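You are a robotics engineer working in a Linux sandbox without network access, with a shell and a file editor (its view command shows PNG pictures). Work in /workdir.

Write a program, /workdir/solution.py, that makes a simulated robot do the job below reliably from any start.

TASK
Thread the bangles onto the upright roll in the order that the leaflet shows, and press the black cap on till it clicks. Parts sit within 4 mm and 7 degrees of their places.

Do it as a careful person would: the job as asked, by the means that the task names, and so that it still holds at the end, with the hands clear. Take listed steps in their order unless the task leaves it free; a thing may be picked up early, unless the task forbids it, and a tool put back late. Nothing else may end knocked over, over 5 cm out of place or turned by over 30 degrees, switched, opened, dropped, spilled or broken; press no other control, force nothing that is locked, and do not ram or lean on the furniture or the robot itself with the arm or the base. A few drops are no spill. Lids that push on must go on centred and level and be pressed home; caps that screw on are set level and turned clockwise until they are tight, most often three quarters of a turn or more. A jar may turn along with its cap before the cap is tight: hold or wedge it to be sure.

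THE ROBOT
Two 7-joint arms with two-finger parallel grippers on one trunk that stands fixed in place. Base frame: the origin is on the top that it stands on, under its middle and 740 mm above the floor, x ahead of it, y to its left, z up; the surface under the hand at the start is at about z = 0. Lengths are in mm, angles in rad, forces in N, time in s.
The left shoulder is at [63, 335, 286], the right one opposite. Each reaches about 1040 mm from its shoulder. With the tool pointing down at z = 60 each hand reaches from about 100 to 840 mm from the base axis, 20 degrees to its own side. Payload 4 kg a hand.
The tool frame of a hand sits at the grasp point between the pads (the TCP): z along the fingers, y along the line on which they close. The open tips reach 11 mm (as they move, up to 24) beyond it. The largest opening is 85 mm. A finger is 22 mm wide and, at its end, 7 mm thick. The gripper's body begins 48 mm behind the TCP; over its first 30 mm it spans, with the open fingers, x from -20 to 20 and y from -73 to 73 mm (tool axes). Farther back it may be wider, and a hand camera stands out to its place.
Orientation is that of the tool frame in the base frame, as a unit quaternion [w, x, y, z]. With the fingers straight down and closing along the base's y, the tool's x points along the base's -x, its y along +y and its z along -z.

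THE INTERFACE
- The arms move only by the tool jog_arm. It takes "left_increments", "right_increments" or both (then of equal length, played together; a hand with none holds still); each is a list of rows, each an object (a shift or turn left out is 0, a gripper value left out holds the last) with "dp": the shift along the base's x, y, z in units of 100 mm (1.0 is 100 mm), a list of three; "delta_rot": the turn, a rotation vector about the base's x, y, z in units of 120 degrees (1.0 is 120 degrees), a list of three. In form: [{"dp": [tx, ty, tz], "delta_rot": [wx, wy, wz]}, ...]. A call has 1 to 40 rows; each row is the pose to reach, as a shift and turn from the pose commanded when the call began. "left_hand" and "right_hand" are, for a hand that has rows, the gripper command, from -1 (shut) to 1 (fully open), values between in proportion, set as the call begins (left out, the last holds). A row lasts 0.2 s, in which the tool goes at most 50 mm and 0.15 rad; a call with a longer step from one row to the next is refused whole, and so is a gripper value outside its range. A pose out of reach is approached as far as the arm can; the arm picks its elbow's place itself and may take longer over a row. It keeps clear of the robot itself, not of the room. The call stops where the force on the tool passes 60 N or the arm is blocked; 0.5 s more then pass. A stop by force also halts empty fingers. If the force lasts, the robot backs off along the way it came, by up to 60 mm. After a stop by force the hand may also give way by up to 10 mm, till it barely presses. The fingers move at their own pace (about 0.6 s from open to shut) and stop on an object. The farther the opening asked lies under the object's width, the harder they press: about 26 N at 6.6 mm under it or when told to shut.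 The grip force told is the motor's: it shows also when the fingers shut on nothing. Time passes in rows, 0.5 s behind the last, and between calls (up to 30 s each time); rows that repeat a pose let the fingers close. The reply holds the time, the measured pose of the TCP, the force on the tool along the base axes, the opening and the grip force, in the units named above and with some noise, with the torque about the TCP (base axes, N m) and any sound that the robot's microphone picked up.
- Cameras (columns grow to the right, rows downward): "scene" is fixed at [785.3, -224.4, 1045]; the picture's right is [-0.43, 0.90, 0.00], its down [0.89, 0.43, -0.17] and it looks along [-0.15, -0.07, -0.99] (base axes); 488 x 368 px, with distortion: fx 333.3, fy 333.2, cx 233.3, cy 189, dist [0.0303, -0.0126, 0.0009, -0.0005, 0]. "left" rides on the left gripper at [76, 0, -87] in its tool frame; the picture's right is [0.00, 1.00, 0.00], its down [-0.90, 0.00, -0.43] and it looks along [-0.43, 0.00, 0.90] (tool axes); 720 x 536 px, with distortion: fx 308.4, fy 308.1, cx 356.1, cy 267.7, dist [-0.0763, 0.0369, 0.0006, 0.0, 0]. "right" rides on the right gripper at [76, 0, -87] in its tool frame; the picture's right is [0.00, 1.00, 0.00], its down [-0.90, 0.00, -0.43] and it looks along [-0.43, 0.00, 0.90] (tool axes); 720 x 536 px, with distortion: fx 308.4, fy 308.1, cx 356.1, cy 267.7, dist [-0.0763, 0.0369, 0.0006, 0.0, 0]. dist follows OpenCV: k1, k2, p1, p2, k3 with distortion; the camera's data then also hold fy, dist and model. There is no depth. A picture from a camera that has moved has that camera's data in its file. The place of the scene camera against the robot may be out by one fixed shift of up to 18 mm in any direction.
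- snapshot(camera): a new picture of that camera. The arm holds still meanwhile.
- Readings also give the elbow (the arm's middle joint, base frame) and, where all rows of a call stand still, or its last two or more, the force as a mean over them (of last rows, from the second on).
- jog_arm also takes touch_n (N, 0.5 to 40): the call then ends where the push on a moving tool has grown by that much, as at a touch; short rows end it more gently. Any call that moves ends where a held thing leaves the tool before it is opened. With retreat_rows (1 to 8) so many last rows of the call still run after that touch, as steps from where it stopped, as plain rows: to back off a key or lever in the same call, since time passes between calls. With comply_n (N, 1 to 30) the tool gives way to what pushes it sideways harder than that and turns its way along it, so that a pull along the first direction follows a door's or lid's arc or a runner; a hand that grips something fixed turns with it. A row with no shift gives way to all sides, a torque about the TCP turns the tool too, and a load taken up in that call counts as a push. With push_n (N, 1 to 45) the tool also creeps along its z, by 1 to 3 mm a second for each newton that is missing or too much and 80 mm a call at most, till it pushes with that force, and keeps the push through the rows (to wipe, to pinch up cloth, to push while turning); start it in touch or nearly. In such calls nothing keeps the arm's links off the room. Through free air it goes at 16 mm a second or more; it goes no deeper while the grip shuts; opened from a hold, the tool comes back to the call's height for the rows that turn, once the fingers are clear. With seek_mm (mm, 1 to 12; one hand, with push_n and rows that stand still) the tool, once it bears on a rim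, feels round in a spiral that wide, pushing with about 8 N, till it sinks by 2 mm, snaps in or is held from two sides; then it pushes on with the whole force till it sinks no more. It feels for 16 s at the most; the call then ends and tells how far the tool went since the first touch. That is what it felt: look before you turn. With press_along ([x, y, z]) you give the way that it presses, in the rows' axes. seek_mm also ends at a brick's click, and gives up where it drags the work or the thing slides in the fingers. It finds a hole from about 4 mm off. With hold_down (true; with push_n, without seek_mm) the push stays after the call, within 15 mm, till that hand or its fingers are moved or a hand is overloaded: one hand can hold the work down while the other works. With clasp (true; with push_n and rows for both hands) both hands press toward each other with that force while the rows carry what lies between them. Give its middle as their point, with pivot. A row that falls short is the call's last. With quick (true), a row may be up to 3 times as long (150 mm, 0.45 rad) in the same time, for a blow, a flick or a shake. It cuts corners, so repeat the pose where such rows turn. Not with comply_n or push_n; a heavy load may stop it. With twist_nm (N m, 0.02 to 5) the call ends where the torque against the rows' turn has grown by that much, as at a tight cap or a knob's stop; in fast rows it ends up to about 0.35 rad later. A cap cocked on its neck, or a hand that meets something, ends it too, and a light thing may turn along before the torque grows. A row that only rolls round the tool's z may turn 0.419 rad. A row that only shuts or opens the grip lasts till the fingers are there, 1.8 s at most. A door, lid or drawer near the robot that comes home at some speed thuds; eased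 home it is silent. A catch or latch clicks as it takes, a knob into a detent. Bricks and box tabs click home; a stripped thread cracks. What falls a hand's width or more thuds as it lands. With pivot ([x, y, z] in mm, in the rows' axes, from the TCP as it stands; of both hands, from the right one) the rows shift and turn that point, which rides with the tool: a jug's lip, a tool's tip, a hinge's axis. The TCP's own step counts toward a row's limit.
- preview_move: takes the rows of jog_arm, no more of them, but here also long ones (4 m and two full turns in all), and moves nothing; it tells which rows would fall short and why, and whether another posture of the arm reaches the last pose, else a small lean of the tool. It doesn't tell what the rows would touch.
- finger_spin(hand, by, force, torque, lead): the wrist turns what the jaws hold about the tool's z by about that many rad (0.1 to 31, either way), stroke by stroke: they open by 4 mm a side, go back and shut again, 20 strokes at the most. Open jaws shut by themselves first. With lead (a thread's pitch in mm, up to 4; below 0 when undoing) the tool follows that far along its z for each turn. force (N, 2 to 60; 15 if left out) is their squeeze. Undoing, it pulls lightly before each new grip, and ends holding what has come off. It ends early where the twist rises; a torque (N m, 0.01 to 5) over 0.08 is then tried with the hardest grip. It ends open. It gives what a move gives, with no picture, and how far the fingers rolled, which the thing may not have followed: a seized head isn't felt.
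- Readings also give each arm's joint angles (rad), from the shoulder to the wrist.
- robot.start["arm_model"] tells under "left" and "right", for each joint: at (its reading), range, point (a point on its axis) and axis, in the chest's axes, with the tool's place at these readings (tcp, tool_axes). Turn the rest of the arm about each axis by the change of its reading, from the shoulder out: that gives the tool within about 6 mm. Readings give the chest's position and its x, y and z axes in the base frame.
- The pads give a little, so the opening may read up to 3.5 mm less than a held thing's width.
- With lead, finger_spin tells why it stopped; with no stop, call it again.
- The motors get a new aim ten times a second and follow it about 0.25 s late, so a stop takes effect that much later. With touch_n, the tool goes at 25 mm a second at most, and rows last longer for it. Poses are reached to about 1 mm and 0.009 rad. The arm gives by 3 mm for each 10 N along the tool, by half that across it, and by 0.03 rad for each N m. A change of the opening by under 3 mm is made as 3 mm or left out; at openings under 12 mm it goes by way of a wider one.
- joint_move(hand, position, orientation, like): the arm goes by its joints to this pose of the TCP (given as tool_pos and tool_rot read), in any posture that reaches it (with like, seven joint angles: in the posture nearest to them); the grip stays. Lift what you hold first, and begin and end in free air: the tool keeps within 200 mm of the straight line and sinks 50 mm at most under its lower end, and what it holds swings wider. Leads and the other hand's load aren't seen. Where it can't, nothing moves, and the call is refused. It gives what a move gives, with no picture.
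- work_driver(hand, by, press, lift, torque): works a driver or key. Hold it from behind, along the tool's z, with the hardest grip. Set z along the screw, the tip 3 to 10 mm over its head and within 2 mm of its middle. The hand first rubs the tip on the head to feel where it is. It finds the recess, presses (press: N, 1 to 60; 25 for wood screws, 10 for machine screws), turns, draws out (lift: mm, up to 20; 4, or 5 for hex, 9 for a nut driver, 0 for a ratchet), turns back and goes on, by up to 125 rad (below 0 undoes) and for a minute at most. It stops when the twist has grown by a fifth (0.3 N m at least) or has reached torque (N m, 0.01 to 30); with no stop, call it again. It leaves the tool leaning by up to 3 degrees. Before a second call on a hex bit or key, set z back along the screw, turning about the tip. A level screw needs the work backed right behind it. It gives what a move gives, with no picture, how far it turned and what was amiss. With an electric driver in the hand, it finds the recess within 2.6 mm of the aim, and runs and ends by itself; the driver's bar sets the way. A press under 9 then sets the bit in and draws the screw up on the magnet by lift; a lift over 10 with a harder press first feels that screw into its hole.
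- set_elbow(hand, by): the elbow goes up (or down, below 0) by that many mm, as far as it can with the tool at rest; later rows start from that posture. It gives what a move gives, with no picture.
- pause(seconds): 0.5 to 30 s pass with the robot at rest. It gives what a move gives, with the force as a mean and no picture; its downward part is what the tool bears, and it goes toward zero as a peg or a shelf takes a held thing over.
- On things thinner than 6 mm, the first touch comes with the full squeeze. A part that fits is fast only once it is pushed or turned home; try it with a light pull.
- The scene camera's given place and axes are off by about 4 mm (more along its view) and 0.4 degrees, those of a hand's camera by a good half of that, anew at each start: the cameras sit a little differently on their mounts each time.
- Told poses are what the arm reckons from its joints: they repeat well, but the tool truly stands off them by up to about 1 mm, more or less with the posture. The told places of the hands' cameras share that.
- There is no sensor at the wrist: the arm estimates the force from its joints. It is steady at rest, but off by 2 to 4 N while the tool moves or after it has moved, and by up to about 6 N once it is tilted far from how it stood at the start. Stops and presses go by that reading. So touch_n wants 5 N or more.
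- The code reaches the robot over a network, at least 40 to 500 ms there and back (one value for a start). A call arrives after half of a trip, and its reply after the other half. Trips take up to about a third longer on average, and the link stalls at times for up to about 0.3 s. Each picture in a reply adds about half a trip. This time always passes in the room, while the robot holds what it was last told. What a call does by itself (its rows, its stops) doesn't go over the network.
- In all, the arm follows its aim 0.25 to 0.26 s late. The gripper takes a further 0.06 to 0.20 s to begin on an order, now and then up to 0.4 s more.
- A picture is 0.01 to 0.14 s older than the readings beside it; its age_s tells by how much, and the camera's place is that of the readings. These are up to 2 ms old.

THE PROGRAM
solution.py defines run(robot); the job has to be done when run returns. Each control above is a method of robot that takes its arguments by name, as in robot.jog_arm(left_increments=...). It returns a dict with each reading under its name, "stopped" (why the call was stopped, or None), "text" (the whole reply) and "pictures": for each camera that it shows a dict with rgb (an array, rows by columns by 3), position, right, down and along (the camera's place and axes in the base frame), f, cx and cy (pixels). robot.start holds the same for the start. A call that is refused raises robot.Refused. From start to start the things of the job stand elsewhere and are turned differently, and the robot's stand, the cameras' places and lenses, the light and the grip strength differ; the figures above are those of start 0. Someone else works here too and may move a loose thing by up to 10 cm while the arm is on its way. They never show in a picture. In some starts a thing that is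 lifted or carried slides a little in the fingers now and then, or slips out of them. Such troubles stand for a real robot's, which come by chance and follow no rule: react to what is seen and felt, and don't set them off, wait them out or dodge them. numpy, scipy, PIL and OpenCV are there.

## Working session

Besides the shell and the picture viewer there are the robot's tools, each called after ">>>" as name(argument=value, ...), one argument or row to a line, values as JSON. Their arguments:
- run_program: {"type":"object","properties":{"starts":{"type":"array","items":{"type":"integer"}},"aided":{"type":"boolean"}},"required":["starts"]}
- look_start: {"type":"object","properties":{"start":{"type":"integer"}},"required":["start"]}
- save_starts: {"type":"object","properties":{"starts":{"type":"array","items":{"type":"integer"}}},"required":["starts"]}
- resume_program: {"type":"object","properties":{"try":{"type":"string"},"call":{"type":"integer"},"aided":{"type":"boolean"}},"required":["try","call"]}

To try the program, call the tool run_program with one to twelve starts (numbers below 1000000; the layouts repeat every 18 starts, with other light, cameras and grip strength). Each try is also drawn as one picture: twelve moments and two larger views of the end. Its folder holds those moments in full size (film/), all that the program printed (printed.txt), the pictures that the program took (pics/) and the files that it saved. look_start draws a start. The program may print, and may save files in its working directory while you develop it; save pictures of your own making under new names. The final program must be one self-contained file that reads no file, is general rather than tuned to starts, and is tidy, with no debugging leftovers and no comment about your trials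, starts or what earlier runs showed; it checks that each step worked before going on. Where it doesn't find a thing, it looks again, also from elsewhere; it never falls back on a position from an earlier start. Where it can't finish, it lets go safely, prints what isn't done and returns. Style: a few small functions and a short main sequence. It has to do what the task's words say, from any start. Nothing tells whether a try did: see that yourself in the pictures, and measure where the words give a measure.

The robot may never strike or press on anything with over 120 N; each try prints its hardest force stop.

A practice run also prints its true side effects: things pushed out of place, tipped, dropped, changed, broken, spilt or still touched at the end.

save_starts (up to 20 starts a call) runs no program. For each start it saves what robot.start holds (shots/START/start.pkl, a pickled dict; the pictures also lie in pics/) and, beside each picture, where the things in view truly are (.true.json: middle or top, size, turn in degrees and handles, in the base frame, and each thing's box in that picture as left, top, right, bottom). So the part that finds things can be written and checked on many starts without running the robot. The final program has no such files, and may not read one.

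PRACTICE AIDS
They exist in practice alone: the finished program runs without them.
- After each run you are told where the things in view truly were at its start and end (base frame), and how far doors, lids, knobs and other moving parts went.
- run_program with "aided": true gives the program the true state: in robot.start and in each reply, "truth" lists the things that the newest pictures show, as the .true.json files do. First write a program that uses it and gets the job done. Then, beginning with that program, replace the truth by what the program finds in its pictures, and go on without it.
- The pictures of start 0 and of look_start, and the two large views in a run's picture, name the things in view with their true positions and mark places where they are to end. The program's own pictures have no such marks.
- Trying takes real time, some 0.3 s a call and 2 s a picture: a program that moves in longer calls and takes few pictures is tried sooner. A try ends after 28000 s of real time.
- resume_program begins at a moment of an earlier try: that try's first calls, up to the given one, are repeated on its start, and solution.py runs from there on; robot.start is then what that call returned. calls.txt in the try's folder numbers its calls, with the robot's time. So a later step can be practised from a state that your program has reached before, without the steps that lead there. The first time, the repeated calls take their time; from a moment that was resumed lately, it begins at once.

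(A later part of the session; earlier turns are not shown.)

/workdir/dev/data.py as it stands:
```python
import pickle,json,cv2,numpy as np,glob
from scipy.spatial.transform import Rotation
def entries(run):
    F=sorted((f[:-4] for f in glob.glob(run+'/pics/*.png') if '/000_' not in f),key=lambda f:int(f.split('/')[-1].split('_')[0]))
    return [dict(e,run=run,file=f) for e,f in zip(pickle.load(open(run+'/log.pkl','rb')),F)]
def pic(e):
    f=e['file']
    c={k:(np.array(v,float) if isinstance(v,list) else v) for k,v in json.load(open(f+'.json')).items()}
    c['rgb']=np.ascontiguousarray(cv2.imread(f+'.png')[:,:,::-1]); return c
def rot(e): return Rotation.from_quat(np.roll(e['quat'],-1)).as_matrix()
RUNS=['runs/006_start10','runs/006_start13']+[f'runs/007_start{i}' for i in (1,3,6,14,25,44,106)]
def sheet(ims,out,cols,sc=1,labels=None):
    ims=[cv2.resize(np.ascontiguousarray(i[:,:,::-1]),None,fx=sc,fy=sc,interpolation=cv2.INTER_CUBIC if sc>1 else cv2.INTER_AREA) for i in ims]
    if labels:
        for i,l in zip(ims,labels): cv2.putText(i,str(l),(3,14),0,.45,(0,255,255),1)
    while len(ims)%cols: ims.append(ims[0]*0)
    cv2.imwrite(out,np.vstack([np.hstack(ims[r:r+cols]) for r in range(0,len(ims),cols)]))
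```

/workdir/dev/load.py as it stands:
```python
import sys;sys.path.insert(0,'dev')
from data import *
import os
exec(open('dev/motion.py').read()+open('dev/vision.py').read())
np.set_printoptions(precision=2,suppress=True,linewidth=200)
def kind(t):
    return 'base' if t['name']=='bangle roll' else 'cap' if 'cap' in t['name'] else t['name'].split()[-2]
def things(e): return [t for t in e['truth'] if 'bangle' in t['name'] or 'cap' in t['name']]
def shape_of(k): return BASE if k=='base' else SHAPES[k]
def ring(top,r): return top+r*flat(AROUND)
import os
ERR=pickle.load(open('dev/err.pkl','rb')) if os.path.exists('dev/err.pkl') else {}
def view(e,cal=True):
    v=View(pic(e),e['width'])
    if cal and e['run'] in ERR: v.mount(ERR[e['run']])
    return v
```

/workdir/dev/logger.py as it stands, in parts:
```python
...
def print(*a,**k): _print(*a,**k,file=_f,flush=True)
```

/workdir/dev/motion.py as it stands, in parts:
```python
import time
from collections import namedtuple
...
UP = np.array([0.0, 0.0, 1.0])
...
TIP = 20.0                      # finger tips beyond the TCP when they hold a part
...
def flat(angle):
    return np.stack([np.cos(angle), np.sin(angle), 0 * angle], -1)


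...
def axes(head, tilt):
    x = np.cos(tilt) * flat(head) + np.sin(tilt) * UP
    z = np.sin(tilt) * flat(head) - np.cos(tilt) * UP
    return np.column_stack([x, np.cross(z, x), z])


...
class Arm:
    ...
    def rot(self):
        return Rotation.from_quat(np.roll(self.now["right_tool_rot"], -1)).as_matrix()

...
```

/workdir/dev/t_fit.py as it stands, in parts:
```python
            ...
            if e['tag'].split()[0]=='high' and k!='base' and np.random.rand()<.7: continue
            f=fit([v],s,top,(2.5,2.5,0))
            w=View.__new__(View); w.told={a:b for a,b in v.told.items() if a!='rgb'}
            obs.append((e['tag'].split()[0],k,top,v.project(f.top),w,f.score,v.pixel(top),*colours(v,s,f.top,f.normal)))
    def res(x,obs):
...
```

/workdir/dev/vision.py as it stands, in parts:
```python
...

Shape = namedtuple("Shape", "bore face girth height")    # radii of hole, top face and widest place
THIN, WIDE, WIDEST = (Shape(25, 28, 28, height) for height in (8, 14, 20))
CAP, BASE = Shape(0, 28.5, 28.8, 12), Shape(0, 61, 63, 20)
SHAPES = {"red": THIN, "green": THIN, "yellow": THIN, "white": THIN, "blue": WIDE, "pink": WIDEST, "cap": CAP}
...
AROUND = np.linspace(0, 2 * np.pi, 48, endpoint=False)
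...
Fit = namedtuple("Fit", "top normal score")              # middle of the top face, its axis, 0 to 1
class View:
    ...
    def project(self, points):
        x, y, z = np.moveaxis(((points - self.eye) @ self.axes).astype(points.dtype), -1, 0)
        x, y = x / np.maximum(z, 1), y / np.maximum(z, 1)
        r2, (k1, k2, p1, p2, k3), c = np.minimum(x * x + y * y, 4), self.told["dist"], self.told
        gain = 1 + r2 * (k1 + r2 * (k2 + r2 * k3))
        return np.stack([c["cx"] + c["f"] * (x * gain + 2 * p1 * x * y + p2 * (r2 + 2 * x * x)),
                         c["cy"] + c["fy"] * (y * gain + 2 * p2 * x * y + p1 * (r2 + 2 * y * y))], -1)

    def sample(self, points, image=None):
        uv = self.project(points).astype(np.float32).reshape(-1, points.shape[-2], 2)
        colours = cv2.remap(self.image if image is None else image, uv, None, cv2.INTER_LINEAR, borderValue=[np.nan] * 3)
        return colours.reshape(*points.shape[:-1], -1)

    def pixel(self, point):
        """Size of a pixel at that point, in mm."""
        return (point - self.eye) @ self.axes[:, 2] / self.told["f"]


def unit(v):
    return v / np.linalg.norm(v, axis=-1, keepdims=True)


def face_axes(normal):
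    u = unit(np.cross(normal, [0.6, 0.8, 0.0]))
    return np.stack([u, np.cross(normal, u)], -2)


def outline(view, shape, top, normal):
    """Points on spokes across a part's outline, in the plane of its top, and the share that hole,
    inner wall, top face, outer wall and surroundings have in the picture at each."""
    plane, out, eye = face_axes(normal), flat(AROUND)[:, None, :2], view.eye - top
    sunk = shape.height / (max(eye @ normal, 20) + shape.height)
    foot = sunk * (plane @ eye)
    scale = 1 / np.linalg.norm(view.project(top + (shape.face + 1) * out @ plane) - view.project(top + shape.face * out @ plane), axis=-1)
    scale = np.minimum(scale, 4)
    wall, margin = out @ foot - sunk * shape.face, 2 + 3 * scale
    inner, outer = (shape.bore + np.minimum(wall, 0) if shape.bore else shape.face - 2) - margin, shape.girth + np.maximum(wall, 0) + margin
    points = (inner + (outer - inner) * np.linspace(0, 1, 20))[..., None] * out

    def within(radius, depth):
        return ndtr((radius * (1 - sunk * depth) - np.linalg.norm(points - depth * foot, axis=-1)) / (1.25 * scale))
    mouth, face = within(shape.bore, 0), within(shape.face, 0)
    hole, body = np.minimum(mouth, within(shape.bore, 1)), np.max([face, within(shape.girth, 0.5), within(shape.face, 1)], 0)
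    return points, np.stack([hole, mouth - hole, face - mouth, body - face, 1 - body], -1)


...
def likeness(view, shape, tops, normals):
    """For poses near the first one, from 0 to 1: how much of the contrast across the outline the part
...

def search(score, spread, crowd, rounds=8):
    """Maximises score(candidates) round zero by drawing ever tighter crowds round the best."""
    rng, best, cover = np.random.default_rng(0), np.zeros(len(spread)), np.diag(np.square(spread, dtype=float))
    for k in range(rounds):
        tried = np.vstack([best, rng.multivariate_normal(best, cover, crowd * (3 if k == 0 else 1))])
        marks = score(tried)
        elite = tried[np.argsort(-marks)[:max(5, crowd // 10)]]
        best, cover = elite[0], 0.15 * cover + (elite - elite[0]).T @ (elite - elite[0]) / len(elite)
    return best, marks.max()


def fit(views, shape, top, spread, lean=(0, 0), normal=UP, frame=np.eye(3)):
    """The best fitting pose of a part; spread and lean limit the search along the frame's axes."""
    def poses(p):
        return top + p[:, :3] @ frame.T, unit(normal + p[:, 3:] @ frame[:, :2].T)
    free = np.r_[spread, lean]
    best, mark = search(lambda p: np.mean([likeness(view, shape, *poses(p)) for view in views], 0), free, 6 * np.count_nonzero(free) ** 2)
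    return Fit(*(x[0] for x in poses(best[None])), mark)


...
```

View /workdir/v/a1.png

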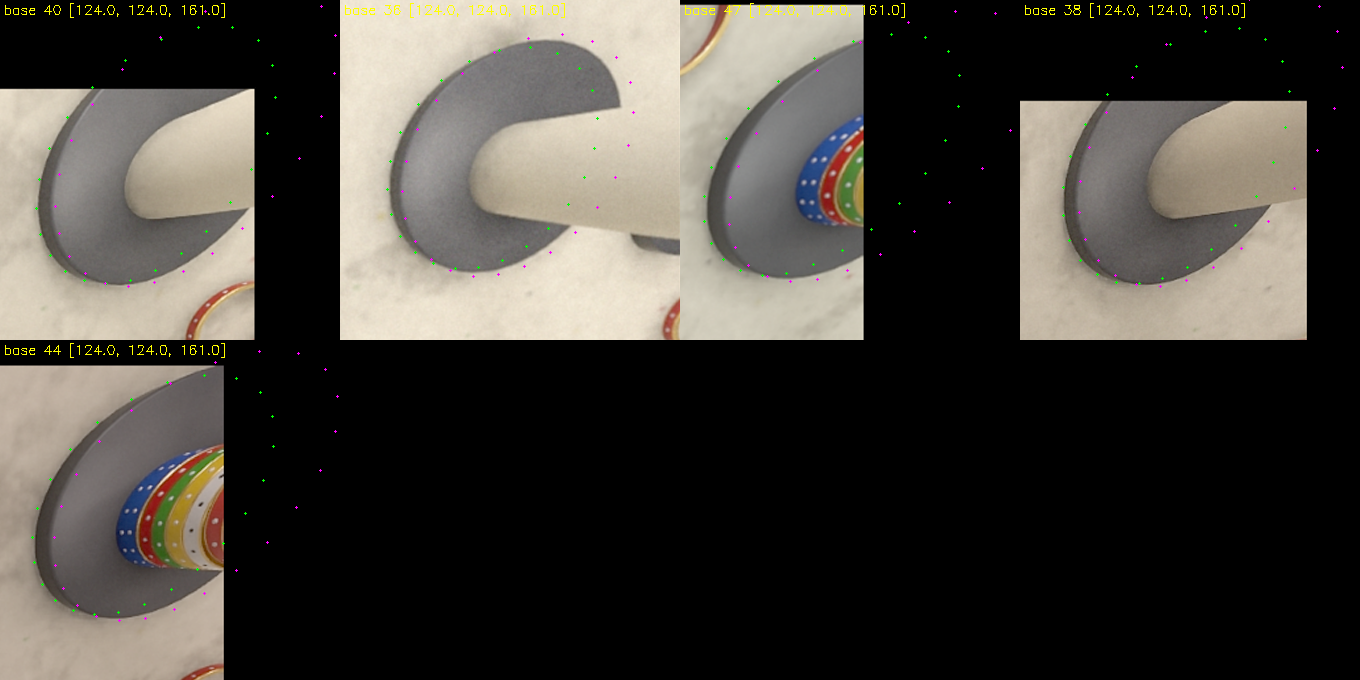

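```bash
cd /workdir; python3 - <<'E'
s=open('dev/vision.py').read()
s=s.replace("Shape(0, 28.5, 28.8, 12), Shape(0, 61, 63, 20)","Shape(0, 28, 28, 12), Shape(0, 62, 62, 14)")
s=s.replace('''    def pixel(self''','''    def without(self, *outlines):
        """A copy with all that lies within these outlines blanked."""
        rest = copy.copy(self)
        rest.image = self.image.copy()
        for points in outlines:
            cv2.fillConvexPoly(rest.image, cv2.convexHull(self.project(points).astype(np.int32)), [np.nan] * 3)
        return rest

    def pixel(self''')
s=s.replace('''def face_axes''','''def post(foot, radius, *heights):
    """Circles one above the other."""
    return np.vstack([(foot[0], foot[1], z) + radius * flat(AROUND) for z in heights])


def face_axes''')
open('dev/vision.py','w').write(s)
E
sed -i 's/^import time/import copy/' dev/motion.py; sed -i 's/^import os$/import os,time/' dev/load.py
sed -i 's/f=fit(\[v\],s,top,(2.5,2.5,0))/f=fit([v.without(post(top,30,20,161)) if k=="base" else v],s,top,(2.5,2.5,0))/' dev/t_fit.py
python3 dev/t_fit.py | tail -11
cat > dev/t_hand.py <<'E'
exec(open('dev/load.py').read())
A=[]
for run in RUNS:
    for e in entries(run):
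        if e['tag'].split()[0] not in('over','over2') or e['width']<50: continue
        v=view(e,os.environ.get('CAL','1')=='1'); k=e['tag'].split()[1]; s=SHAPES[k]; R=rot(e); pos=np.array(e['pos'])
        t=min([t for t in things(e) if kind(t)==k],key=lambda t:np.linalg.norm(t['centre']-pos)); roll=[t for t in things(e) if kind(t)=='base'][0]
        tilt=np.arctan2(R[2,0],-R[2,2]); head=np.arctan2(R[0,1],-R[1,1]); aside=np.clip(-30*tilt,-8,8)
        top=pos+R@(aside,0,TIP)+(s.height-1.5-11*abs(np.sin(tilt))-aside*np.sin(tilt))*UP
        t0=time.time(); f=fit([v],s,top,(4,1,6),(.06,0),UP,axes(head,0)); t1=time.time()-t0
        c=f.top-f.normal*(s.height/2 if k!='cap' else 5); d=axes(head,0).T@(c-t['centre'])
        rc=np.array([*roll['centre'][:2],14.]); b=fit([v.without(post(rc,31,20,161),post(f.top,31,f.top[2],f.top[2]-s.height))],BASE,rc,(3,3,0)); db=axes(head,0).T@(b.top-rc)
        A.append([*d,f.score,np.degrees(np.arccos(f.normal[2])),t['tilt'],*db[:2],b.score,*(d-db)[:2]])
        if np.abs(d[:2]-db[:2]).max()>1.5 or f.score<.5 or abs(d[2])>2.5: print(run,e['file'][-14:],e['tag'],'tilt %.2f'%tilt,np.array(A[-1]))
A=np.array(A); print(len(A),t1,'\n',np.percentile(A,[1,10,50,90,99],axis=0))
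E
python3 dev/t_hand.py
```

```text
high 108 err [0.52 1.91 2.56] score [0.69 0.77 0.87]
low 152 err [0.56 1.28 1.8 ] score [0.61 0.73 0.84]
survey 432 err [0.7  1.55 3.22] score [0.48 0.71 0.86]
base 63 err [1.52 2.61 4.28] score [0.78 0.82 0.87]
blue 93 err [0.53 1.04 2.99] score [0.24 0.83 0.89]
cap 44 err [0.59 1.36 7.96] score [0.57 0.66 0.83]
green 88 err [0.58 1.07 1.63] score [0.64 0.76 0.86]
pink 45 err [0.51 1.13 1.54] score [0.83 0.88 0.93]
red 178 err [0.55 1.13 1.73] score [0.55 0.75 0.85]
white 95 err [0.98 1.8  2.79] score [0.56 0.65 0.79]
yellow 86 err [0.69 1.48 1.92] score [0.52 0.76 0.83]
runs/006_start10 pics/041_right over blue tilt -0.01 [ 1.45  0.09 -3.43  0.84  2.83  0.    0.5   0.15  0.89  0.95 -0.06]
runs/006_start10 pics/085_right over green tilt 0.68 [-1.59  0.05 -4.74  0.87  3.29  0.    0.    0.    0.   -1.59  0.05]
runs/006_start10 pics/106_right over yellow tilt 0.00 [-0.44 -0.45  8.02  0.78  0.33  0.    0.6   0.18  0.89 -1.04 -0.63]
runs/006_start10 pics/127_right over white tilt 0.00 [-2.35 -0.12  2.19  0.77  2.93  0.    0.14  0.33  0.89 -2.49 -0.45]
runs/006_start10 pics/148_right over red tilt -0.00 [-2.04 -0.07  2.55  0.79  4.74  0.    0.49  0.39  0.89 -2.53 -0.46]
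runs/006_start10 pics/227_right over yellow tilt 0.16 [-3.05  0.62  9.1   0.74  1.52  1.    0.24  0.25  0.89 -3.29  0.37]
runs/006_start10 pics/266_right over red tilt 0.00 [-1.55  0.75  1.48  0.82  2.87  0.    0.36  0.4   0.89 -1.91  0.35]
runs/006_start10 pics/285_right over blue tilt 0.26 [-2.5   0.6   2.76  0.83  2.39  0.    0.13  0.48  0.89 -2.63  0.12]
runs/006_start13 pics/039_right over blue tilt 0.00 [  8.    -1.86 -13.61   0.44  14.31   0.     0.78   0.4    0.84   7.22  -2.25]
runs/006_start13 pics/061_right over red tilt -0.00 [ 3.34  0.37 -3.12  0.77  3.66  1.    0.49  0.51  0.84  2.85 -0.15]
runs/006_start13 pics/112_right over yellow tilt 0.00 [-0.96 -0.72  8.25  0.69  0.3   0.    0.62  0.41  0.84 -1.58 -1.12]
runs/006_start13 pics/153_right over red tilt -0.00 [ 2.97 -0.21 -2.16  0.76  3.78  0.    1.    0.72  0.84  1.97 -0.93]
runs/006_start13 pics/173_right over pink tilt 0.00 [-3.5   0.8   3.67  0.86  2.64  0.    0.79  0.27  0.84 -4.29  0.53]
runs/006_start13 pics/193_right over red tilt 0.10 [-1.91 -0.26  2.32  0.72  3.59  1.    0.24  0.49  0.84 -2.15 -0.75]
runs/006_start13 pics/232_right over yellow tilt 0.10 [-0.96  0.29  6.    0.63  4.54  0.    0.47  0.26  0.84 -1.43  0.03]
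runs/006_start13 pics/271_right over red tilt 0.00 [ 2.48 -0.61 -2.3   0.79  3.89  1.    0.83  0.56  0.84  1.65 -1.16]
runs/006_start13 pics/290_right over blue tilt -0.00 [ 5.66 -0.82 -8.07  0.71  7.1   0.    0.68  0.53  0.84  4.97 -1.36]
runs/007_start1 pics/041_right over blue tilt 0.00 [-2.88  0.23  3.75  0.8   2.75  0.    0.    0.    0.   -2.88  0.23]
runs/007_start1 pics/044_right over2 blue tilt -0.00 [-2.68 -0.57  3.55  0.8   2.84  0.    0.43  0.31  0.9  -3.12 -0.88]
runs/007_start1 pics/065_right over red tilt 0.11 [-1.51  0.02  1.57  0.72  2.15  0.    0.31  0.64  0.9  -1.82 -0.62]
runs/007_start1 pics/087_right over green tilt 0.00 [-1.52  0.38  2.31  0.64  1.44  2.    0.19  0.43  0.9  -1.71 -0.05]
runs/007_start1 pics/090_right over2 green tilt -0.00 [-2.2   0.13  4.12  0.72  4.05  2.    0.3   0.18  0.89 -2.5  -0.05]
runs/007_start1 pics/110_right over yellow tilt 0.00 [ 2.34  1.    2.38  0.78  3.61  0.   -0.11  0.4   0.9   2.45  0.6 ]
runs/007_start1 pics/112_right over2 yellow tilt -0.00 [ 0.27 -0.17  6.09  0.77  3.21  0.    0.52  0.15  0.9  -0.25 -0.31]
runs/007_start1 pics/132_right over white tilt 0.00 [-1.28  0.03  2.35  0.55  1.7   0.    0.29  0.15  0.9  -1.57 -0.12]
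runs/007_start1 pics/134_right over2 white tilt 0.00 [-2.3  -0.11  2.25  0.61  2.63  0.    0.26  0.12  0.9  -2.56 -0.23]
runs/007_start1 pics/154_right over red tilt 0.00 [-1.54  0.37  4.    0.6   8.11  0.    0.04  0.39  0.91 -1.58 -0.02]
runs/007_start1 pics/175_right over pink tilt 0.00 [-3.46 -2.76  2.23  0.74  0.71  0.    0.02  0.3   0.9  -3.49 -3.07]
runs/007_start1 pics/177_right over2 pink tilt 0.00 [-6.81 -0.28  8.91  0.62 10.31  0.    0.13  0.17  0.9  -6.94 -0.45]
runs/007_start1 pics/196_right over red tilt -0.00 [-2.12  0.71  3.21  0.62  4.39  0.    0.28  0.43  0.9  -2.4   0.28]
runs/007_start1 pics/198_right over2 red tilt 0.00 [ 3.01 -1.12 -4.1   0.72  0.13  0.    0.2   0.08  0.9   2.8  -1.19]
runs/007_start1 pics/218_right over2 white tilt 0.00 [-1.59  0.38  1.98  0.63  1.3   0.    0.48 -0.03  0.9  -2.07  0.41]
runs/007_start1 pics/237_right over yellow tilt 0.05 [ 3.21  1.52  1.58  0.75  4.91  2.   -0.38  1.28  0.    3.59  0.24]
runs/007_start1 pics/239_right over2 yellow tilt 0.05 [-1.86  0.47  8.47  0.75  1.91  2.   -0.53  0.61  0.9  -1.33 -0.14]
runs/007_start1 pics/257_right over green tilt 0.00 [-1.42  0.83  2.95  0.62  3.87  0.    0.25  0.87  0.   -1.67 -0.04]
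runs/007_start1 pics/259_right over2 green tilt 0.00 [-2.9   0.28  5.51  0.69  8.05  0.   -0.34  0.43  0.89 -2.56 -0.15]
runs/007_start1 pics/278_right over red tilt -0.26 [-1.92  0.05  0.85  0.62  3.39  2.    0.    0.    0.   -1.92  0.05]
runs/007_start1 pics/280_right over2 red tilt -0.26 [-1.79  0.21  1.25  0.69  3.36  2.    0.22  0.8   0.89 -2.01 -0.59]
runs/007_start1 pics/298_right over blue tilt 0.26 [ 0.51 -0.47 -3.11  0.81  4.92  0.   -0.07  0.22  0.9   0.57 -0.68]
runs/007_start1 pics/300_right over2 blue tilt 0.26 [-0.59  0.68 -2.53  0.71  6.26  0.   -0.58  0.15  0.9  -0.01  0.53]
runs/007_start3 pics/040_right over blue tilt -0.01 [-1.93  0.06  2.66  0.89  2.01  0.    0.89  0.36  0.87 -2.82 -0.3 ]
runs/007_start3 pics/061_right over red tilt 0.11 [ 1.36 -0.49 -2.99  0.75  1.8   1.    0.49  0.36  0.88  0.87 -0.86]
runs/007_start3 pics/082_right over green tilt 0.36 [-1.87 -0.57  6.37  0.53 20.23  0.   -0.56  0.32  0.89 -1.32 -0.89]
runs/007_start3 pics/102_right over yellow tilt -0.00 [-1.34 -0.05  8.92  0.76  1.66  0.    0.75  0.26  0.88 -2.1  -0.31]
runs/007_start3 pics/122_right over white tilt 0.00 [-1.78  0.39  2.78  0.71  2.77  0.    0.67  0.25  0.88 -2.45  0.14]
runs/007_start3 pics/157_right over red tilt -0.00 [ -0.79   0.69   1.52   0.81   3.86 180.     0.84   0.6    0.88  -1.63   0.1 ]
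runs/007_start3 pics/176_right over pink tilt 0.00 [-4.97 -0.01  7.38  0.77  7.73  0.    0.77  0.26  0.88 -5.74 -0.27]
runs/007_start3 pics/214_right over white tilt -0.00 [-1.07  0.59  0.49  0.78  0.93  0.    0.67  0.2   0.88 -1.74  0.39]
runs/007_start3 pics/232_right over yellow tilt 0.10 [-1.95 -0.05  8.48  0.72  1.97  0.    0.55  0.29  0.88 -2.5  -0.34]
runs/007_start3 pics/269_right over red tilt 0.00 [-1.17 -0.04  2.43  0.79  4.45  0.    0.54  0.41  0.88 -1.72 -0.45]
runs/007_start6 pics/059_right over blue tilt -0.00 [-3.17  0.01  5.18  0.83  4.82  0.   -0.36  0.09  0.9  -2.8  -0.08]
runs/007_start6 pics/121_right over yellow tilt 0.00 [ 0.92  0.94  5.13  0.8   1.05  0.   -0.5   0.14  0.91  1.42  0.8 ]
runs/007_start6 pics/160_right over red tilt -0.01 [-2.24  0.37  3.7   0.8   8.78  0.   -0.47  0.11  0.9  -1.76  0.26]
runs/007_start6 pics/179_right over pink tilt 0.00 [-2.92  0.09  3.74  0.86  3.99  0.   -0.14  0.35  0.9  -2.78 -0.26]
runs/007_start6 pics/235_right over yellow tilt 0.01 [-1.01  0.12  7.49  0.76  1.16  1.   -0.22  0.01  0.91 -0.79  0.11]
runs/007_start14 pics/102_right over yellow tilt 0.00 [-0.96 -0.18  7.94  0.74  1.9   0.    0.41  0.02  0.89 -1.36 -0.2 ]
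runs/007_start14 pics/122_right over white tilt 0.00 [-1.3   0.61  0.4   0.68  0.96  0.    0.4   0.11  0.89 -1.7   0.5 ]
runs/007_start14 pics/141_right over red tilt -0.00 [ 3.86 -1.82 -4.77  0.69  0.97  0.    0.49 -0.04  0.88  3.37 -1.78]
runs/007_start14 pics/179_right over red tilt 0.00 [ 3.25 -0.44 -4.77  0.74  0.05  0.    0.61  0.29  0.89  2.64 -0.72]
runs/007_start14 pics/231_right over yellow tilt 0.10 [-2.15  0.16  7.75  0.7   2.98  0.    0.27 -0.09  0.89 -2.42  0.25]
runs/007_start14 pics/268_right over red tilt 0.01 [ 2.53 -0.44 -4.08  0.73  0.49  1.    0.62 -0.13  0.89  1.91 -0.31]
runs/007_start14 pics/286_right over blue tilt 0.00 [ 2.81  0.14 -5.42  0.73  4.45  0.    0.53 -0.08  0.89  2.28  0.22]
runs/007_start25 pics/042_right over blue tilt -0.00 [-2.93  0.22  4.31  0.85  4.54  0.   -0.22  0.39  0.89 -2.71 -0.18]
runs/007_start25 pics/091_right over green tilt 0.32 [-2.23 -0.46  4.81  0.68  5.27  0.   -0.63  0.54  0.9  -1.6  -0.99]
runs/007_start25 pics/111_right over yellow tilt 0.00 [-3.16  0.01 11.5   0.72  2.57  0.   -0.25  0.42  0.89 -2.9  -0.41]
runs/007_start25 pics/131_right over white tilt -0.00 [-2.53 -0.16  3.63  0.61  3.84  0.   -0.21  0.41  0.9  -2.32 -0.57]
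runs/007_start25 pics/203_right over red tilt 0.01 [-2.54  0.56  4.99  0.76  7.79  1.   -0.23  0.49  0.89 -2.31  0.06]
runs/007_start25 pics/221_right over white tilt -0.00 [-1.71  0.15  1.67  0.68  0.78  0.   -0.12  0.51  0.89 -1.59 -0.36]
runs/007_start25 pics/240_right over yellow tilt -0.01 [-1.43  0.2   8.43  0.77  0.92  1.   -0.08  0.32  0.89 -1.35 -0.11]
runs/007_start25 pics/258_right over green tilt 0.00 [-2.16 -0.27  4.03  0.8   5.75  0.   -0.27  0.42  0.89 -1.89 -0.69]
runs/007_start44 pics/042_right over blue tilt 0.00 [-3.14 -0.31  3.72  0.85  4.24  0.    0.1   0.34  0.83 -3.24 -0.65]
runs/007_start44 pics/104_right over yellow tilt 0.00 [-1.01 -0.44  8.4   0.7   0.09  0.    0.25  0.49  0.84 -1.25 -0.93]
runs/007_start44 pics/163_right over pink tilt -0.16 [ 3.63 -0.42 -4.73  0.86  1.26  1.    0.41  0.49  0.83  3.22 -0.91]
runs/007_start44 pics/220_right over yellow tilt -0.00 [-1.01  0.17  8.46  0.71  0.56  0.    0.18  0.38  0.84 -1.19 -0.21]
runs/007_start44 pics/275_right over blue tilt 0.00 [-4.25  0.06  5.84  0.8   5.65  0.    0.1   0.64  0.84 -4.35 -0.58]
runs/007_start44 pics/293_right over cap tilt 0.26 [ 0.17  0.04 -2.79  0.8   3.43  0.   -0.42  0.4   0.86  0.59 -0.36]
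runs/007_start106 pics/043_right over blue tilt 0.00 [ 1.1  -0.19 -4.4   0.78  3.69  0.    0.18  0.29  0.88  0.93 -0.47]
runs/007_start106 pics/064_right over red tilt -0.00 [ 1.89  0.12 -3.    0.7   2.3   0.    0.13  0.65  0.89  1.76 -0.53]
runs/007_start106 pics/066_right over2 red tilt 0.01 [ 6.09 -0.56 -8.88  0.59  6.36  0.    0.42  0.53  0.88  5.66 -1.09]
runs/007_start106 pics/087_right over green tilt 0.00 [ 1.28  0.17 -3.45  0.73  1.74  0.    0.16  0.37  0.88  1.13 -0.2 ]
runs/007_start106 pics/107_right over yellow tilt 0.00 [-2.51  0.7   9.54  0.8   1.15  0.    0.45  0.39  0.89 -2.96  0.31]
runs/007_start106 pics/166_right over pink tilt 0.00 [-5.42  1.14  5.59  0.86  4.76  0.    0.3   0.26  0.89 -5.72  0.87]
runs/007_start106 pics/204_right over white tilt 0.00 [-2.01  0.65  1.88  0.77  1.15  0.    0.32  0.28  0.88 -2.33  0.38]
runs/007_start106 pics/223_right over yellow tilt 0.00 [-2.16  0.39  8.84  0.79  0.03  0.    0.23  0.48  0.88 -2.38 -0.09]
runs/007_start106 pics/241_right over green tilt 0.00 [-1.17  0.59  1.12  0.82  1.73  0.    0.39  0.38  0.89 -1.57  0.2 ]
runs/007_start106 pics/278_right over blue tilt -0.01 [ 2.64  0.63 -6.25  0.79  5.23  0.    0.29  0.49  0.88  2.35  0.14]
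runs/007_start106 pics/296_right over cap tilt 0.48 [ 0.9  -0.15 -3.49  0.62  5.15  1.    0.12  0.51  0.89  0.78 -0.65]
139 0.10648155212402344 
 [[-5.25 -1.85 -8.57  0.54  0.03  0.   -0.59 -0.23  0.   -5.73 -2.08]
 [-2.72 -0.51 -3.43  0.63  0.39  0.   -0.33  0.    0.84 -2.79 -0.93]
 [-0.86  0.09  1.28  0.76  2.21  0.    0.25  0.33  0.89 -0.99 -0.15]
 [ 2.36  0.66  7.79  0.85  5.67  1.    0.68  0.59  0.9   1.79  0.37]
 [ 5.92  1.08  9.37  0.95 12.79  2.    0.96  0.84  0.91  5.4   0.73]]
```

```bash
cd /workdir
cat > /tmp/b.py <<'E'
exec(open('dev/load.py').read())
ims=[];lab=[]
for run in (RUNS[4],RUNS[8]):
    E=entries(run)
    for k in('yellow','white','blue'):
        e=[e for e in E if e['tag']=='grip '+k][0]; v=view(e); s=SHAPES[k]
        t=min([t for t in things(e) if kind(t)==k],key=lambda t:np.linalg.norm(np.array(t['centre'])-e['pos']))
        R=rot(e); c=np.array(t['centre']); c=c-R[:,1]*((c-e['pos'])@R[:,1]); top=np.r_[c[:2],s.height]
        uv=v.project(top-s.height/2*UP); sc=3.2
        im=cv2.warpAffine(v.told['rgb'],np.array([[sc,0,250-sc*uv[0]],[0,sc,250-sc*uv[1]]]),(500,500),flags=cv2.INTER_CUBIC)
        im=(255*(im/255)**.7).astype(np.uint8)
        for r,z,col in ((25,0,(0,255,0)),(28,0,(0,255,0)),(25,s.height,(255,0,255)),(28,s.height,(255,0,255))):
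            for p in v.project(post(top,r,z)): cv2.circle(im,tuple(((p-uv)*sc+250).round().astype(int)),1,col,-1)
        ims.append(im);lab.append(k)
sheet(ims,'v/a1.png',3,1,lab)
E
python3 /tmp/b.py
```

```text
(no output)
```

View /workdir/v/a1.png

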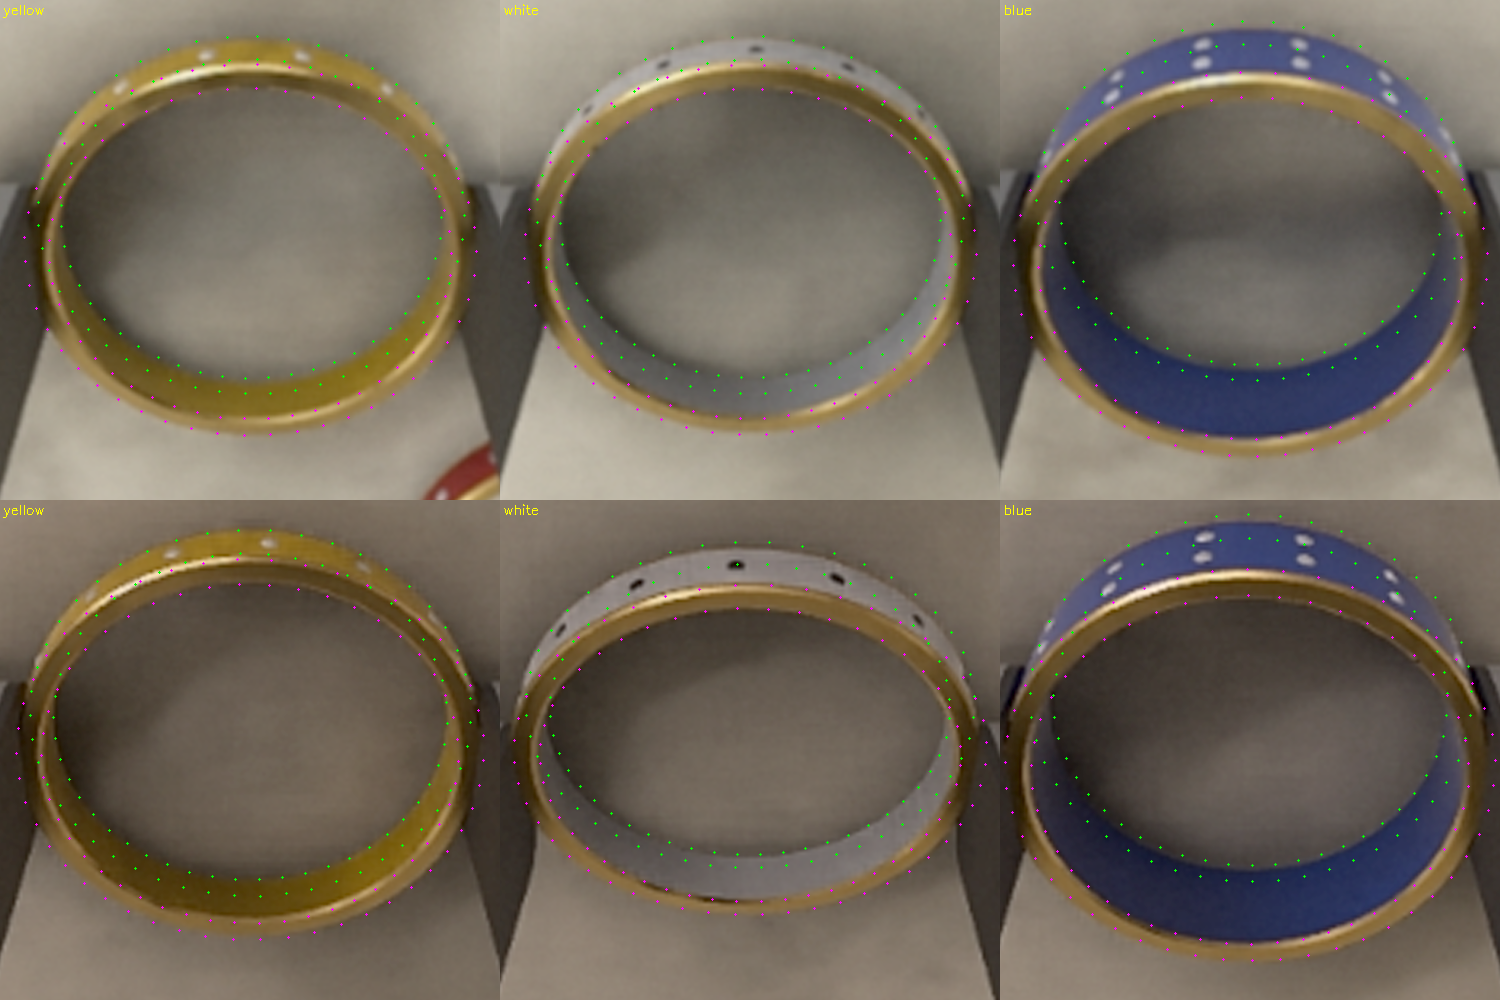

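```bash
cd /workdir; cat > dev/t_hand.py <<'E'
exec(open('dev/load.py').read())
A=[];K=[]
sel=int(os.environ.get('SEL',2))
for run in RUNS:
    for e in [e for e in entries(run) if e['tag'].split()[0] in('over','over2') and e['width']>50][::sel]:
        v=view(dict(e,width=999)); k=e['tag'].split()[1]; s=SHAPES[k]; R=rot(e); pos=np.array(e['pos'])
        t=min([t for t in things(e) if kind(t)==k],key=lambda t:np.linalg.norm(t['centre']-pos))
        tilt=np.arctan2(R[2,0],-R[2,2]); head=np.arctan2(R[0,1],-R[1,1]); aside=np.clip(-30*tilt,-8,8); F=axes(head,0)
        top=pos+R@(aside,0,TIP)+(s.height-1.5-11*abs(np.sin(tilt))-aside*np.sin(tilt))*UP
        t0=time.time(); f=fit([v],s,top,(2.5,.7,5),(.04,0),UP,F); t1=time.time()-t0
        dz=(s.height/2 if k!='cap' else 5); tt=np.array(t['centre'])+dz*UP; tt=tt-F[:,1]*((tt-f.top)@F[:,1])
        g=fit([v],s,tt,(.5,.3,.5),(.02,0),UP,F)
        d,dg=(F.T@(q.top-q.normal*dz-t['centre']) for q in (f,g))
        A.append([*d,f.score,np.degrees(np.arccos(f.normal[2]))-t['tilt']%180,*dg,g.score-f.score]);K.append(k)
A=np.array(A);K=np.array(K); print(len(A),t1,'dx dy dz score tilt | near truth\n',np.percentile(A,[0,10,50,90,100],axis=0))
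for k in SHAPES: print(k,A[K==k].mean(0),A[K==k][:,[0,2]].std(0))
E
python3 dev/t_hand.py; sed -i 's/crowd, rounds=8/crowd, rounds=14/; s/6 \* np.count_nonzero(free) \*\* 2/3 * np.count_nonzero(free) ** 3/' dev/vision.py; python3 dev/t_hand.py
```

```text
70 0.1244802474975586 dx dy dz score tilt | near truth
 [[-9.81 -0.37 -3.58  0.54 -1.35 -4.79 -0.39 -2.09 -0.08]
 [-2.56 -0.13 -0.04  0.58  0.28 -1.94 -0.15 -0.04 -0.03]
 [-1.31  0.32  2.1   0.69  2.25 -1.18  0.32  1.35 -0.  ]
 [-0.34  0.77  5.35  0.77  5.18 -0.5   0.73  2.56  0.  ]
 [ 4.26  0.96  9.13  0.8  12.93  0.78  0.96  6.69  0.08]]
red [-1.95  0.4   2.64  0.65  3.29 -1.58  0.41  2.08 -0.01] [0.63 0.57]
green [-1.46  0.27  2.35  0.66  4.04 -1.21  0.26  1.55 -0.01] [0.61 1.74]
yellow [-0.79  0.41  6.37  0.69  2.48 -1.16  0.43  3.65 -0.04] [0.27 0.9 ]
white [-1.92  0.45  1.82  0.64  2.16 -1.23  0.47  1.38 -0.01] [1.68 1.13]
blue [-1.76  0.22  0.98  0.74  2.09 -1.17  0.22  0.66  0.01] [2.26 1.76]
pink [-2.52  0.17  2.54  0.7   1.47 -1.34  0.25  1.15 -0.01] [3.02 3.2 ]
cap [ 2.77  0.03 -3.17  0.67  2.76  0.58 -0.02 -1.89 -0.01] [1.49 0.41]
70 0.5244574546813965 dx dy dz score tilt | near truth
 [[-11.15  -0.36  -3.55   0.51  -1.44  -3.06  -0.38  -3.55  -0.08]
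 [ -2.57  -0.11   0.01   0.59   0.29  -2.25  -0.12  -0.14  -0.03]
 [ -1.32   0.34   2.02   0.69   2.25  -1.28   0.32   1.56  -0.  ]
 [ -0.29   0.79   4.95   0.77   4.72  -0.42   0.75   3.03   0.  ]
 [  4.28   1.15   7.12   0.8   11.12   1.27   0.89   5.78   0.04]]
red [-1.92  0.42  2.58  0.65  3.2  -1.91  0.42  2.57 -0.  ] [0.57 0.49]
green [-1.51  0.32  2.1   0.66  3.12 -1.38  0.26  2.02  0.  ] [0.65 1.  ]
yellow [-0.85  0.45  6.01  0.69  3.74 -1.2   0.45  2.83 -0.06] [0.79 0.92]
white [-2.08  0.49  1.95  0.64  2.19 -1.41  0.46  1.66 -0.  ] [2.14 1.41]
blue [-1.84  0.27  1.14  0.74  1.82 -1.15  0.23  0.6  -0.  ] [2.54 1.9 ]
pink [-2.31  0.18  2.12  0.7   1.44 -0.96  0.24  0.8  -0.  ] [2.74 2.72]
cap [ 2.78  0.01 -3.16  0.67  2.78  0.85 -0.01 -2.63 -0.  ] [1.5  0.39]
```

```bash
cd /workdir; cp dev/vision.py dev/vision_reg.py; cat >> dev/vision.py <<'E'

def edges(view, shape, top, normal, reach):
    """Mean contrast across the visible edges of a part, for many poses (top face's middle, axis) at once."""
    out, top, down = flat(AROUND)[:, :2] @ face_axes(normal), top[:, None], -shape.height * normal[:, None]
    towards = np.sum((view.eye - top) * out, -1)
    R, B = shape.face, shape.bore
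    edges = [(R, top + down * (1 - CH / shape.height), towards > R), (R - CO, top, (towards <= R) | (B > 0))]
    if B:
        edges += [(B, top, towards < np.inf), (B, top + down, towards < B)]
    total = count = 0
    for r, centre, shown in edges:
        step = np.log((view.sample(centre + (r + reach) * out) + 12) / (view.sample(centre + (r - reach) * out) + 12))
        step = np.clip(step.mean(-1), -0.1, None) if not B else np.linalg.norm(step - LUM * step.mean(-1, keepdims=True), axis=-1)
        shown = shown & np.isfinite(step)
        total, count = total + np.sum(np.where(shown, step / (abs(step) + HALF), 0), 1), count + shown.sum(1)
    return total / np.maximum(count, 0.45 * len(AROUND) * (3 if B else 1))
G=lambda n,d:float(os.environ.get(n,d))
CH,CO,LUM,HALF=G('CH',.7),G('CO',0),G('LUM',.6),G('HALF',.35)
def fit(views, shape, top, spread, lean=(0, 0), normal=UP, frame=np.eye(3)):
    def poses(p):
        return top + p[:, :3] @ frame.T, unit(normal + p[:, 3:] @ frame[:, :2].T)
    free = np.r_[spread, lean]; k=[0]
    def score(p):
        coarse=max(0,1-k[0]/7); k[0]+=1
        return np.mean([edges(v, shape, *poses(p), max(.9*v.pixel(top),.45+coarse*(1.1 if shape.bore else 3))) for v in views], 0)
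    best, mark = search(score, free, 3 * np.count_nonzero(free) ** 3)
    return Fit(*(x[0] for x in poses(best[None])), mark)
E
python3 dev/t_hand.py; cp dev/err.pkl /tmp/err.pkl; python3 dev/t_fit.py | tail -11; cp /tmp/err.pkl dev/err.pkl
```

```text
70 0.04474616050720215 dx dy dz score tilt | near truth
 [[-2.53 -0.47 -0.9   0.37 -1.9  -2.54 -0.48 -0.84 -0.02]
 [-1.39 -0.27  0.16  0.4   0.32 -1.4  -0.28 -0.01 -0.  ]
 [-0.83  0.19  0.9   0.46  1.69 -0.85  0.17  0.91 -0.  ]
 [-0.29  0.46  2.01  0.53  2.51 -0.23  0.47  1.89  0.  ]
 [ 0.63  0.69  2.39  0.62  4.45  0.37  0.7   2.52  0.  ]]
red [-1.29  0.25  1.46  0.48  1.77 -1.28  0.24  1.43 -0.  ] [0.55 0.29]
green [-0.82  0.08  1.17  0.47  2.07 -0.81  0.08  1.14 -0.  ] [0.4  0.73]
yellow [-0.9   0.14  0.5   0.46  0.16 -0.91  0.14  0.54 -0.  ] [0.16 0.22]
white [-0.44  0.16  0.35  0.4   0.72 -0.44  0.18  0.32 -0.  ] [0.4  0.57]
blue [-1.11  0.12  1.38  0.51  2.22 -1.09  0.12  1.35 -0.  ] [0.36 0.54]
pink [-0.92  0.1   0.98  0.45  1.49 -0.89  0.11  0.94 -0.  ] [0.31 0.32]
cap [-0.22  0.13 -0.45  0.55  1.78 -0.04  0.19 -0.82 -0.01] [0.15 0.32]
high 108 err [0.43 0.84 1.19] score [0.25 0.33 0.42]
low 152 err [0.47 1.45 2.28] score [0.26 0.31 0.39]
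survey 432 err [0.61 1.25 2.54] score [0.23 0.29 0.4 ]
base 63 err [0.52 1.08 1.68] score [0.38 0.46 0.56]
blue 93 err [0.51 1.4  2.5 ] score [0.17 0.32 0.41]
cap 44 err [0.5  1.15 1.63] score [0.27 0.48 0.57]
green 88 err [0.53 1.2  2.29] score [0.3  0.31 0.41]
pink 45 err [0.41 0.85 1.48] score [0.29 0.31 0.36]
red 178 err [0.53 1.14 1.63] score [0.29 0.33 0.4 ]
white 95 err [0.66 1.4  3.35] score [0.23 0.24 0.3 ]
yellow 86 err [0.63 1.27 1.63] score [0.29 0.33 0.39]
```

```bash
cd /workdir
python3 - <<'E'
s=open('dev/vision.py').read()
a=s.index('def outline'); 
s=s[:a]+'''def edges(view, shape, tops, normals, reach):
    """Mean contrast across the visible edges of a part, from 0 to 1, for many poses at once."""
    out, tops, down = flat(AROUND)[:, :2] @ face_axes(normals), tops[:, None], -normals[:, None]
    towards, (bore, radius, height) = np.sum((view.eye - tops) * out, -1), shape
    near = towards > radius
    lines = [(radius, height - CB, near), (radius - CO, CT, ~near)]
    if bore:
        lines += [(radius, CN, near), (bore + CI, CT, towards >= bore), (bore, CF, towards < bore), (bore, height - CH, towards < bore)]
    total = count = 0
    for r, depth, shown in lines:
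        inside, outside = (view.sample(tops + depth * down + (r + by) * out) for by in (-reach, reach))
        step = np.log((outside + 12) / (inside + 12))
        step = np.linalg.norm(step - 0.6 * step.mean(-1, keepdims=True), axis=-1) if bore else step.mean(-1).clip(-0.1)
        shown = shown & np.isfinite(step)
        total, count = total + np.where(shown, step / (abs(step) + 0.35), 0).sum(1), count + shown.sum(1)
    return total / np.maximum(count, len(AROUND) * (1.4 if bore else 0.45))

CB,CO,CT,CN,CI,CF,CH=.7,0,.3,.8,0,.8,.3

def search(score, spread, crowd, rounds=12):
    """Maximises score(candidates, coarseness) round zero by drawing ever tighter crowds round the best."""
    rng, best, cover = np.random.default_rng(0), np.zeros(len(spread)), np.diag(np.square(spread, dtype=float))
    for k in range(rounds):
        tried = np.vstack([best, rng.multivariate_normal(best, cover, crowd * (3 if k == 0 else 1))])
        marks = score(tried, max(0, 1 - k / 6))
        elite = tried[np.argsort(-marks)[:max(5, crowd // 10)]]
        best, cover = elite[0], 0.15 * cover + (elite - elite[0]).T @ (elite - elite[0]) / len(elite)
    return best, marks.max()


def fit(views, shape, top, spread, lean=(0, 0), normal=UP, frame=np.eye(3)):
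    """The best fitting pose of a part; spread and lean limit the search along the frame's axes."""
    def poses(p):
        return top + p[:, :3] @ frame.T, unit(normal + p[:, 3:] @ frame[:, :2].T)

    def score(p, coarse):
        reach = 0.45 + coarse * (1.1 if shape.bore else 3)
        return np.mean([edges(view, shape, *poses(p), max(reach, 0.9 * view.pixel(top))) for view in views], 0)
    free = np.r_[spread, lean]
    best, mark = search(score, free, 3 * np.count_nonzero(free) ** 3 + 10)
    return Fit(*(x[0] for x in poses(best[None])), mark)


def wall_colour(view, shape, top, normal):
    """Colour of a bangle's walls, and how wide they show, in pixels."""
    out = flat(AROUND)[:, :2] @ face_axes(normal)
    near = ((view.eye - top) @ out.T > shape.radius)[:, None]
    edge = top + np.where(near, shape.radius, shape.bore) * out
    seen = view.sample(edge - 0.55 * shape.height * normal)
    across = np.cross(unit(view.eye - edge), np.cross(normal, out)) @ normal
    wide = np.where(np.isfinite(seen[:, 0]), abs(across), 0) * shape.height / view.pixel(top)
    return np.median(seen[np.argsort(-wide)[:14]], 0), np.sort(wide)[-14]
'''
s=s.replace('''Shape = namedtuple("Shape", "bore face girth height")    # radii of hole, top face and widest place''','''Shape = namedtuple("Shape", "bore radius height")''').replace("Shape(25, 28, 28, height)","Shape(25, 28, height)").replace("Shape(0, 28, 28, 12), Shape(0, 62, 62, 14)","Shape(0, 28, 12), Shape(0, 62, 14)")
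import re
s=re.sub(r'WAVES = .*\n','',s)
open('dev/vision.py','w').write(s)
E
sed -i '/^from scipy.special import ndtr/d' dev/motion.py
sed -i 's/s.girth/s.radius/; s/colours(v,s/wall_colour(v,s/' dev/t_fit.py
python3 dev/t_hand.py;  python3 dev/t_fit.py | tail -20; python3 dev/t_hand.py
```

```text
70 0.0376589298248291 dx dy dz score tilt | near truth
 [[-2.11 -0.41 -1.49  0.36 -1.25 -1.97 -0.44 -2.06 -0.02]
 [-1.12 -0.24 -0.46  0.41  0.02 -1.14 -0.23 -0.55 -0.  ]
 [-0.61  0.19  0.19  0.48  0.92 -0.59  0.2   0.18  0.  ]
 [-0.12  0.51  1.19  0.55  2.   -0.1   0.52  1.23  0.  ]
 [ 0.54  0.77  2.07  0.62  4.52  0.66  0.74  1.7   0.  ]]
red [-1.01  0.28  0.72  0.51  1.13 -1.01  0.27  0.74  0.  ] [0.48 0.26]
green [-0.61  0.13  0.51  0.49  1.51 -0.6   0.12  0.45 -0.  ] [0.37 0.71]
yellow [-0.77  0.2   0.06  0.48  0.02 -0.77  0.22  0.1   0.  ] [0.1  0.44]
white [-0.26  0.15 -0.16  0.4   0.27 -0.22  0.16 -0.25 -0.  ] [0.41 0.41]
blue [-0.79  0.15  0.61  0.53  1.35 -0.77  0.15  0.57 -0.  ] [0.38 0.59]
pink [-0.51  0.12  0.19  0.46  0.77 -0.5   0.12  0.17 -0.  ] [0.32 0.34]
cap [-0.2   0.15 -1.03  0.54  2.09 -0.01  0.18 -1.34 -0.01] [0.05 0.46]
runs/006_start10 86 err [-1.85 -0.77  0.68  1.51  0.47 -4.99] 4 s
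runs/006_start13 66 err [ 1.4  -1.31  0.51  0.75  0.36  1.57] 3 s
runs/007_start1 75 err [-1.49  2.33  1.52 -0.08 -0.77 -3.27] 4 s
runs/007_start3 71 err [ 0.46  0.92 -6.22  1.78 -0.35 -3.47] 4 s
runs/007_start6 79 err [ 0.72  1.13  1.46  0.31 -1.95  0.18] 4 s
runs/007_start14 71 err [-0.08  1.8   1.46 -3.65  3.79 -0.01] 4 s
runs/007_start25 84 err [-0.76  3.1  -0.02 -0.35 -0.73  1.21] 4 s
runs/007_start44 81 err [-0.83  1.77  0.   -4.37  0.84 -3.12] 3 s
runs/007_start106 79 err [ 0.74 -0.22  5.24  0.81  1.16  1.41] 4 s
high 108 err [0.43 0.78 1.31] score [0.25 0.34 0.42]
low 152 err [0.46 1.4  2.29] score [0.27 0.31 0.4 ]
survey 432 err [0.61 1.27 2.26] score [0.23 0.29 0.41]
base 63 err [0.52 1.05 1.66] score [0.41 0.47 0.56]
blue 93 err [0.5  1.29 2.39] score [0.18 0.32 0.42]
cap 44 err [0.5  1.13 1.93] score [0.29 0.39 0.57]
green 88 err [0.52 1.17 1.95] score [0.3  0.31 0.42]
pink 45 err [0.44 0.86 1.18] score [0.28 0.31 0.36]
red 178 err [0.53 1.11 1.61] score [0.29 0.33 0.42]
white 95 err [0.69 1.57 2.83] score [0.23 0.25 0.3 ]
yellow 86 err [0.62 1.28 1.61] score [0.29 0.33 0.4 ]
70 0.05022788047790527 dx dy dz score tilt | near truth
 [[-1.89 -0.52 -0.65  0.36 -1.39 -1.71 -0.53 -0.7  -0.  ]
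 [-0.84 -0.37  0.04  0.41  0.03 -0.86 -0.39  0.02 -0.  ]
 [-0.43  0.08  0.88  0.48  1.   -0.39  0.08  0.87 -0.  ]
 [ 0.2   0.41  1.59  0.55  2.07  0.19  0.41  1.59  0.  ]
 [ 0.66  0.57  2.66  0.62  4.51  0.63  0.6   2.74  0.  ]]
red [-0.76  0.14  1.22  0.51  1.21 -0.74  0.14  1.18 -0.  ] [0.49 0.26]
green [-0.36  0.    1.1   0.49  1.56 -0.35 -0.    1.08  0.  ] [0.39 0.67]
yellow [-0.49  0.08  0.52  0.48  0.08 -0.47  0.07  0.48 -0.  ] [0.12 0.38]
white [-0.1   0.01  0.47  0.4   0.3  -0.08  0.02  0.41 -0.  ] [0.41 0.41]
blue [-0.6   0.01  1.22  0.53  1.39 -0.58  0.01  1.19 -0.  ] [0.34 0.52]
pink [-0.35 -0.02  0.82  0.46  0.8  -0.36 -0.02  0.82 -0.  ] [0.32 0.25]
cap [ 0.34 -0.   -0.54  0.55  1.63  0.27  0.   -0.49  0.  ] [0.13 0.11]
```

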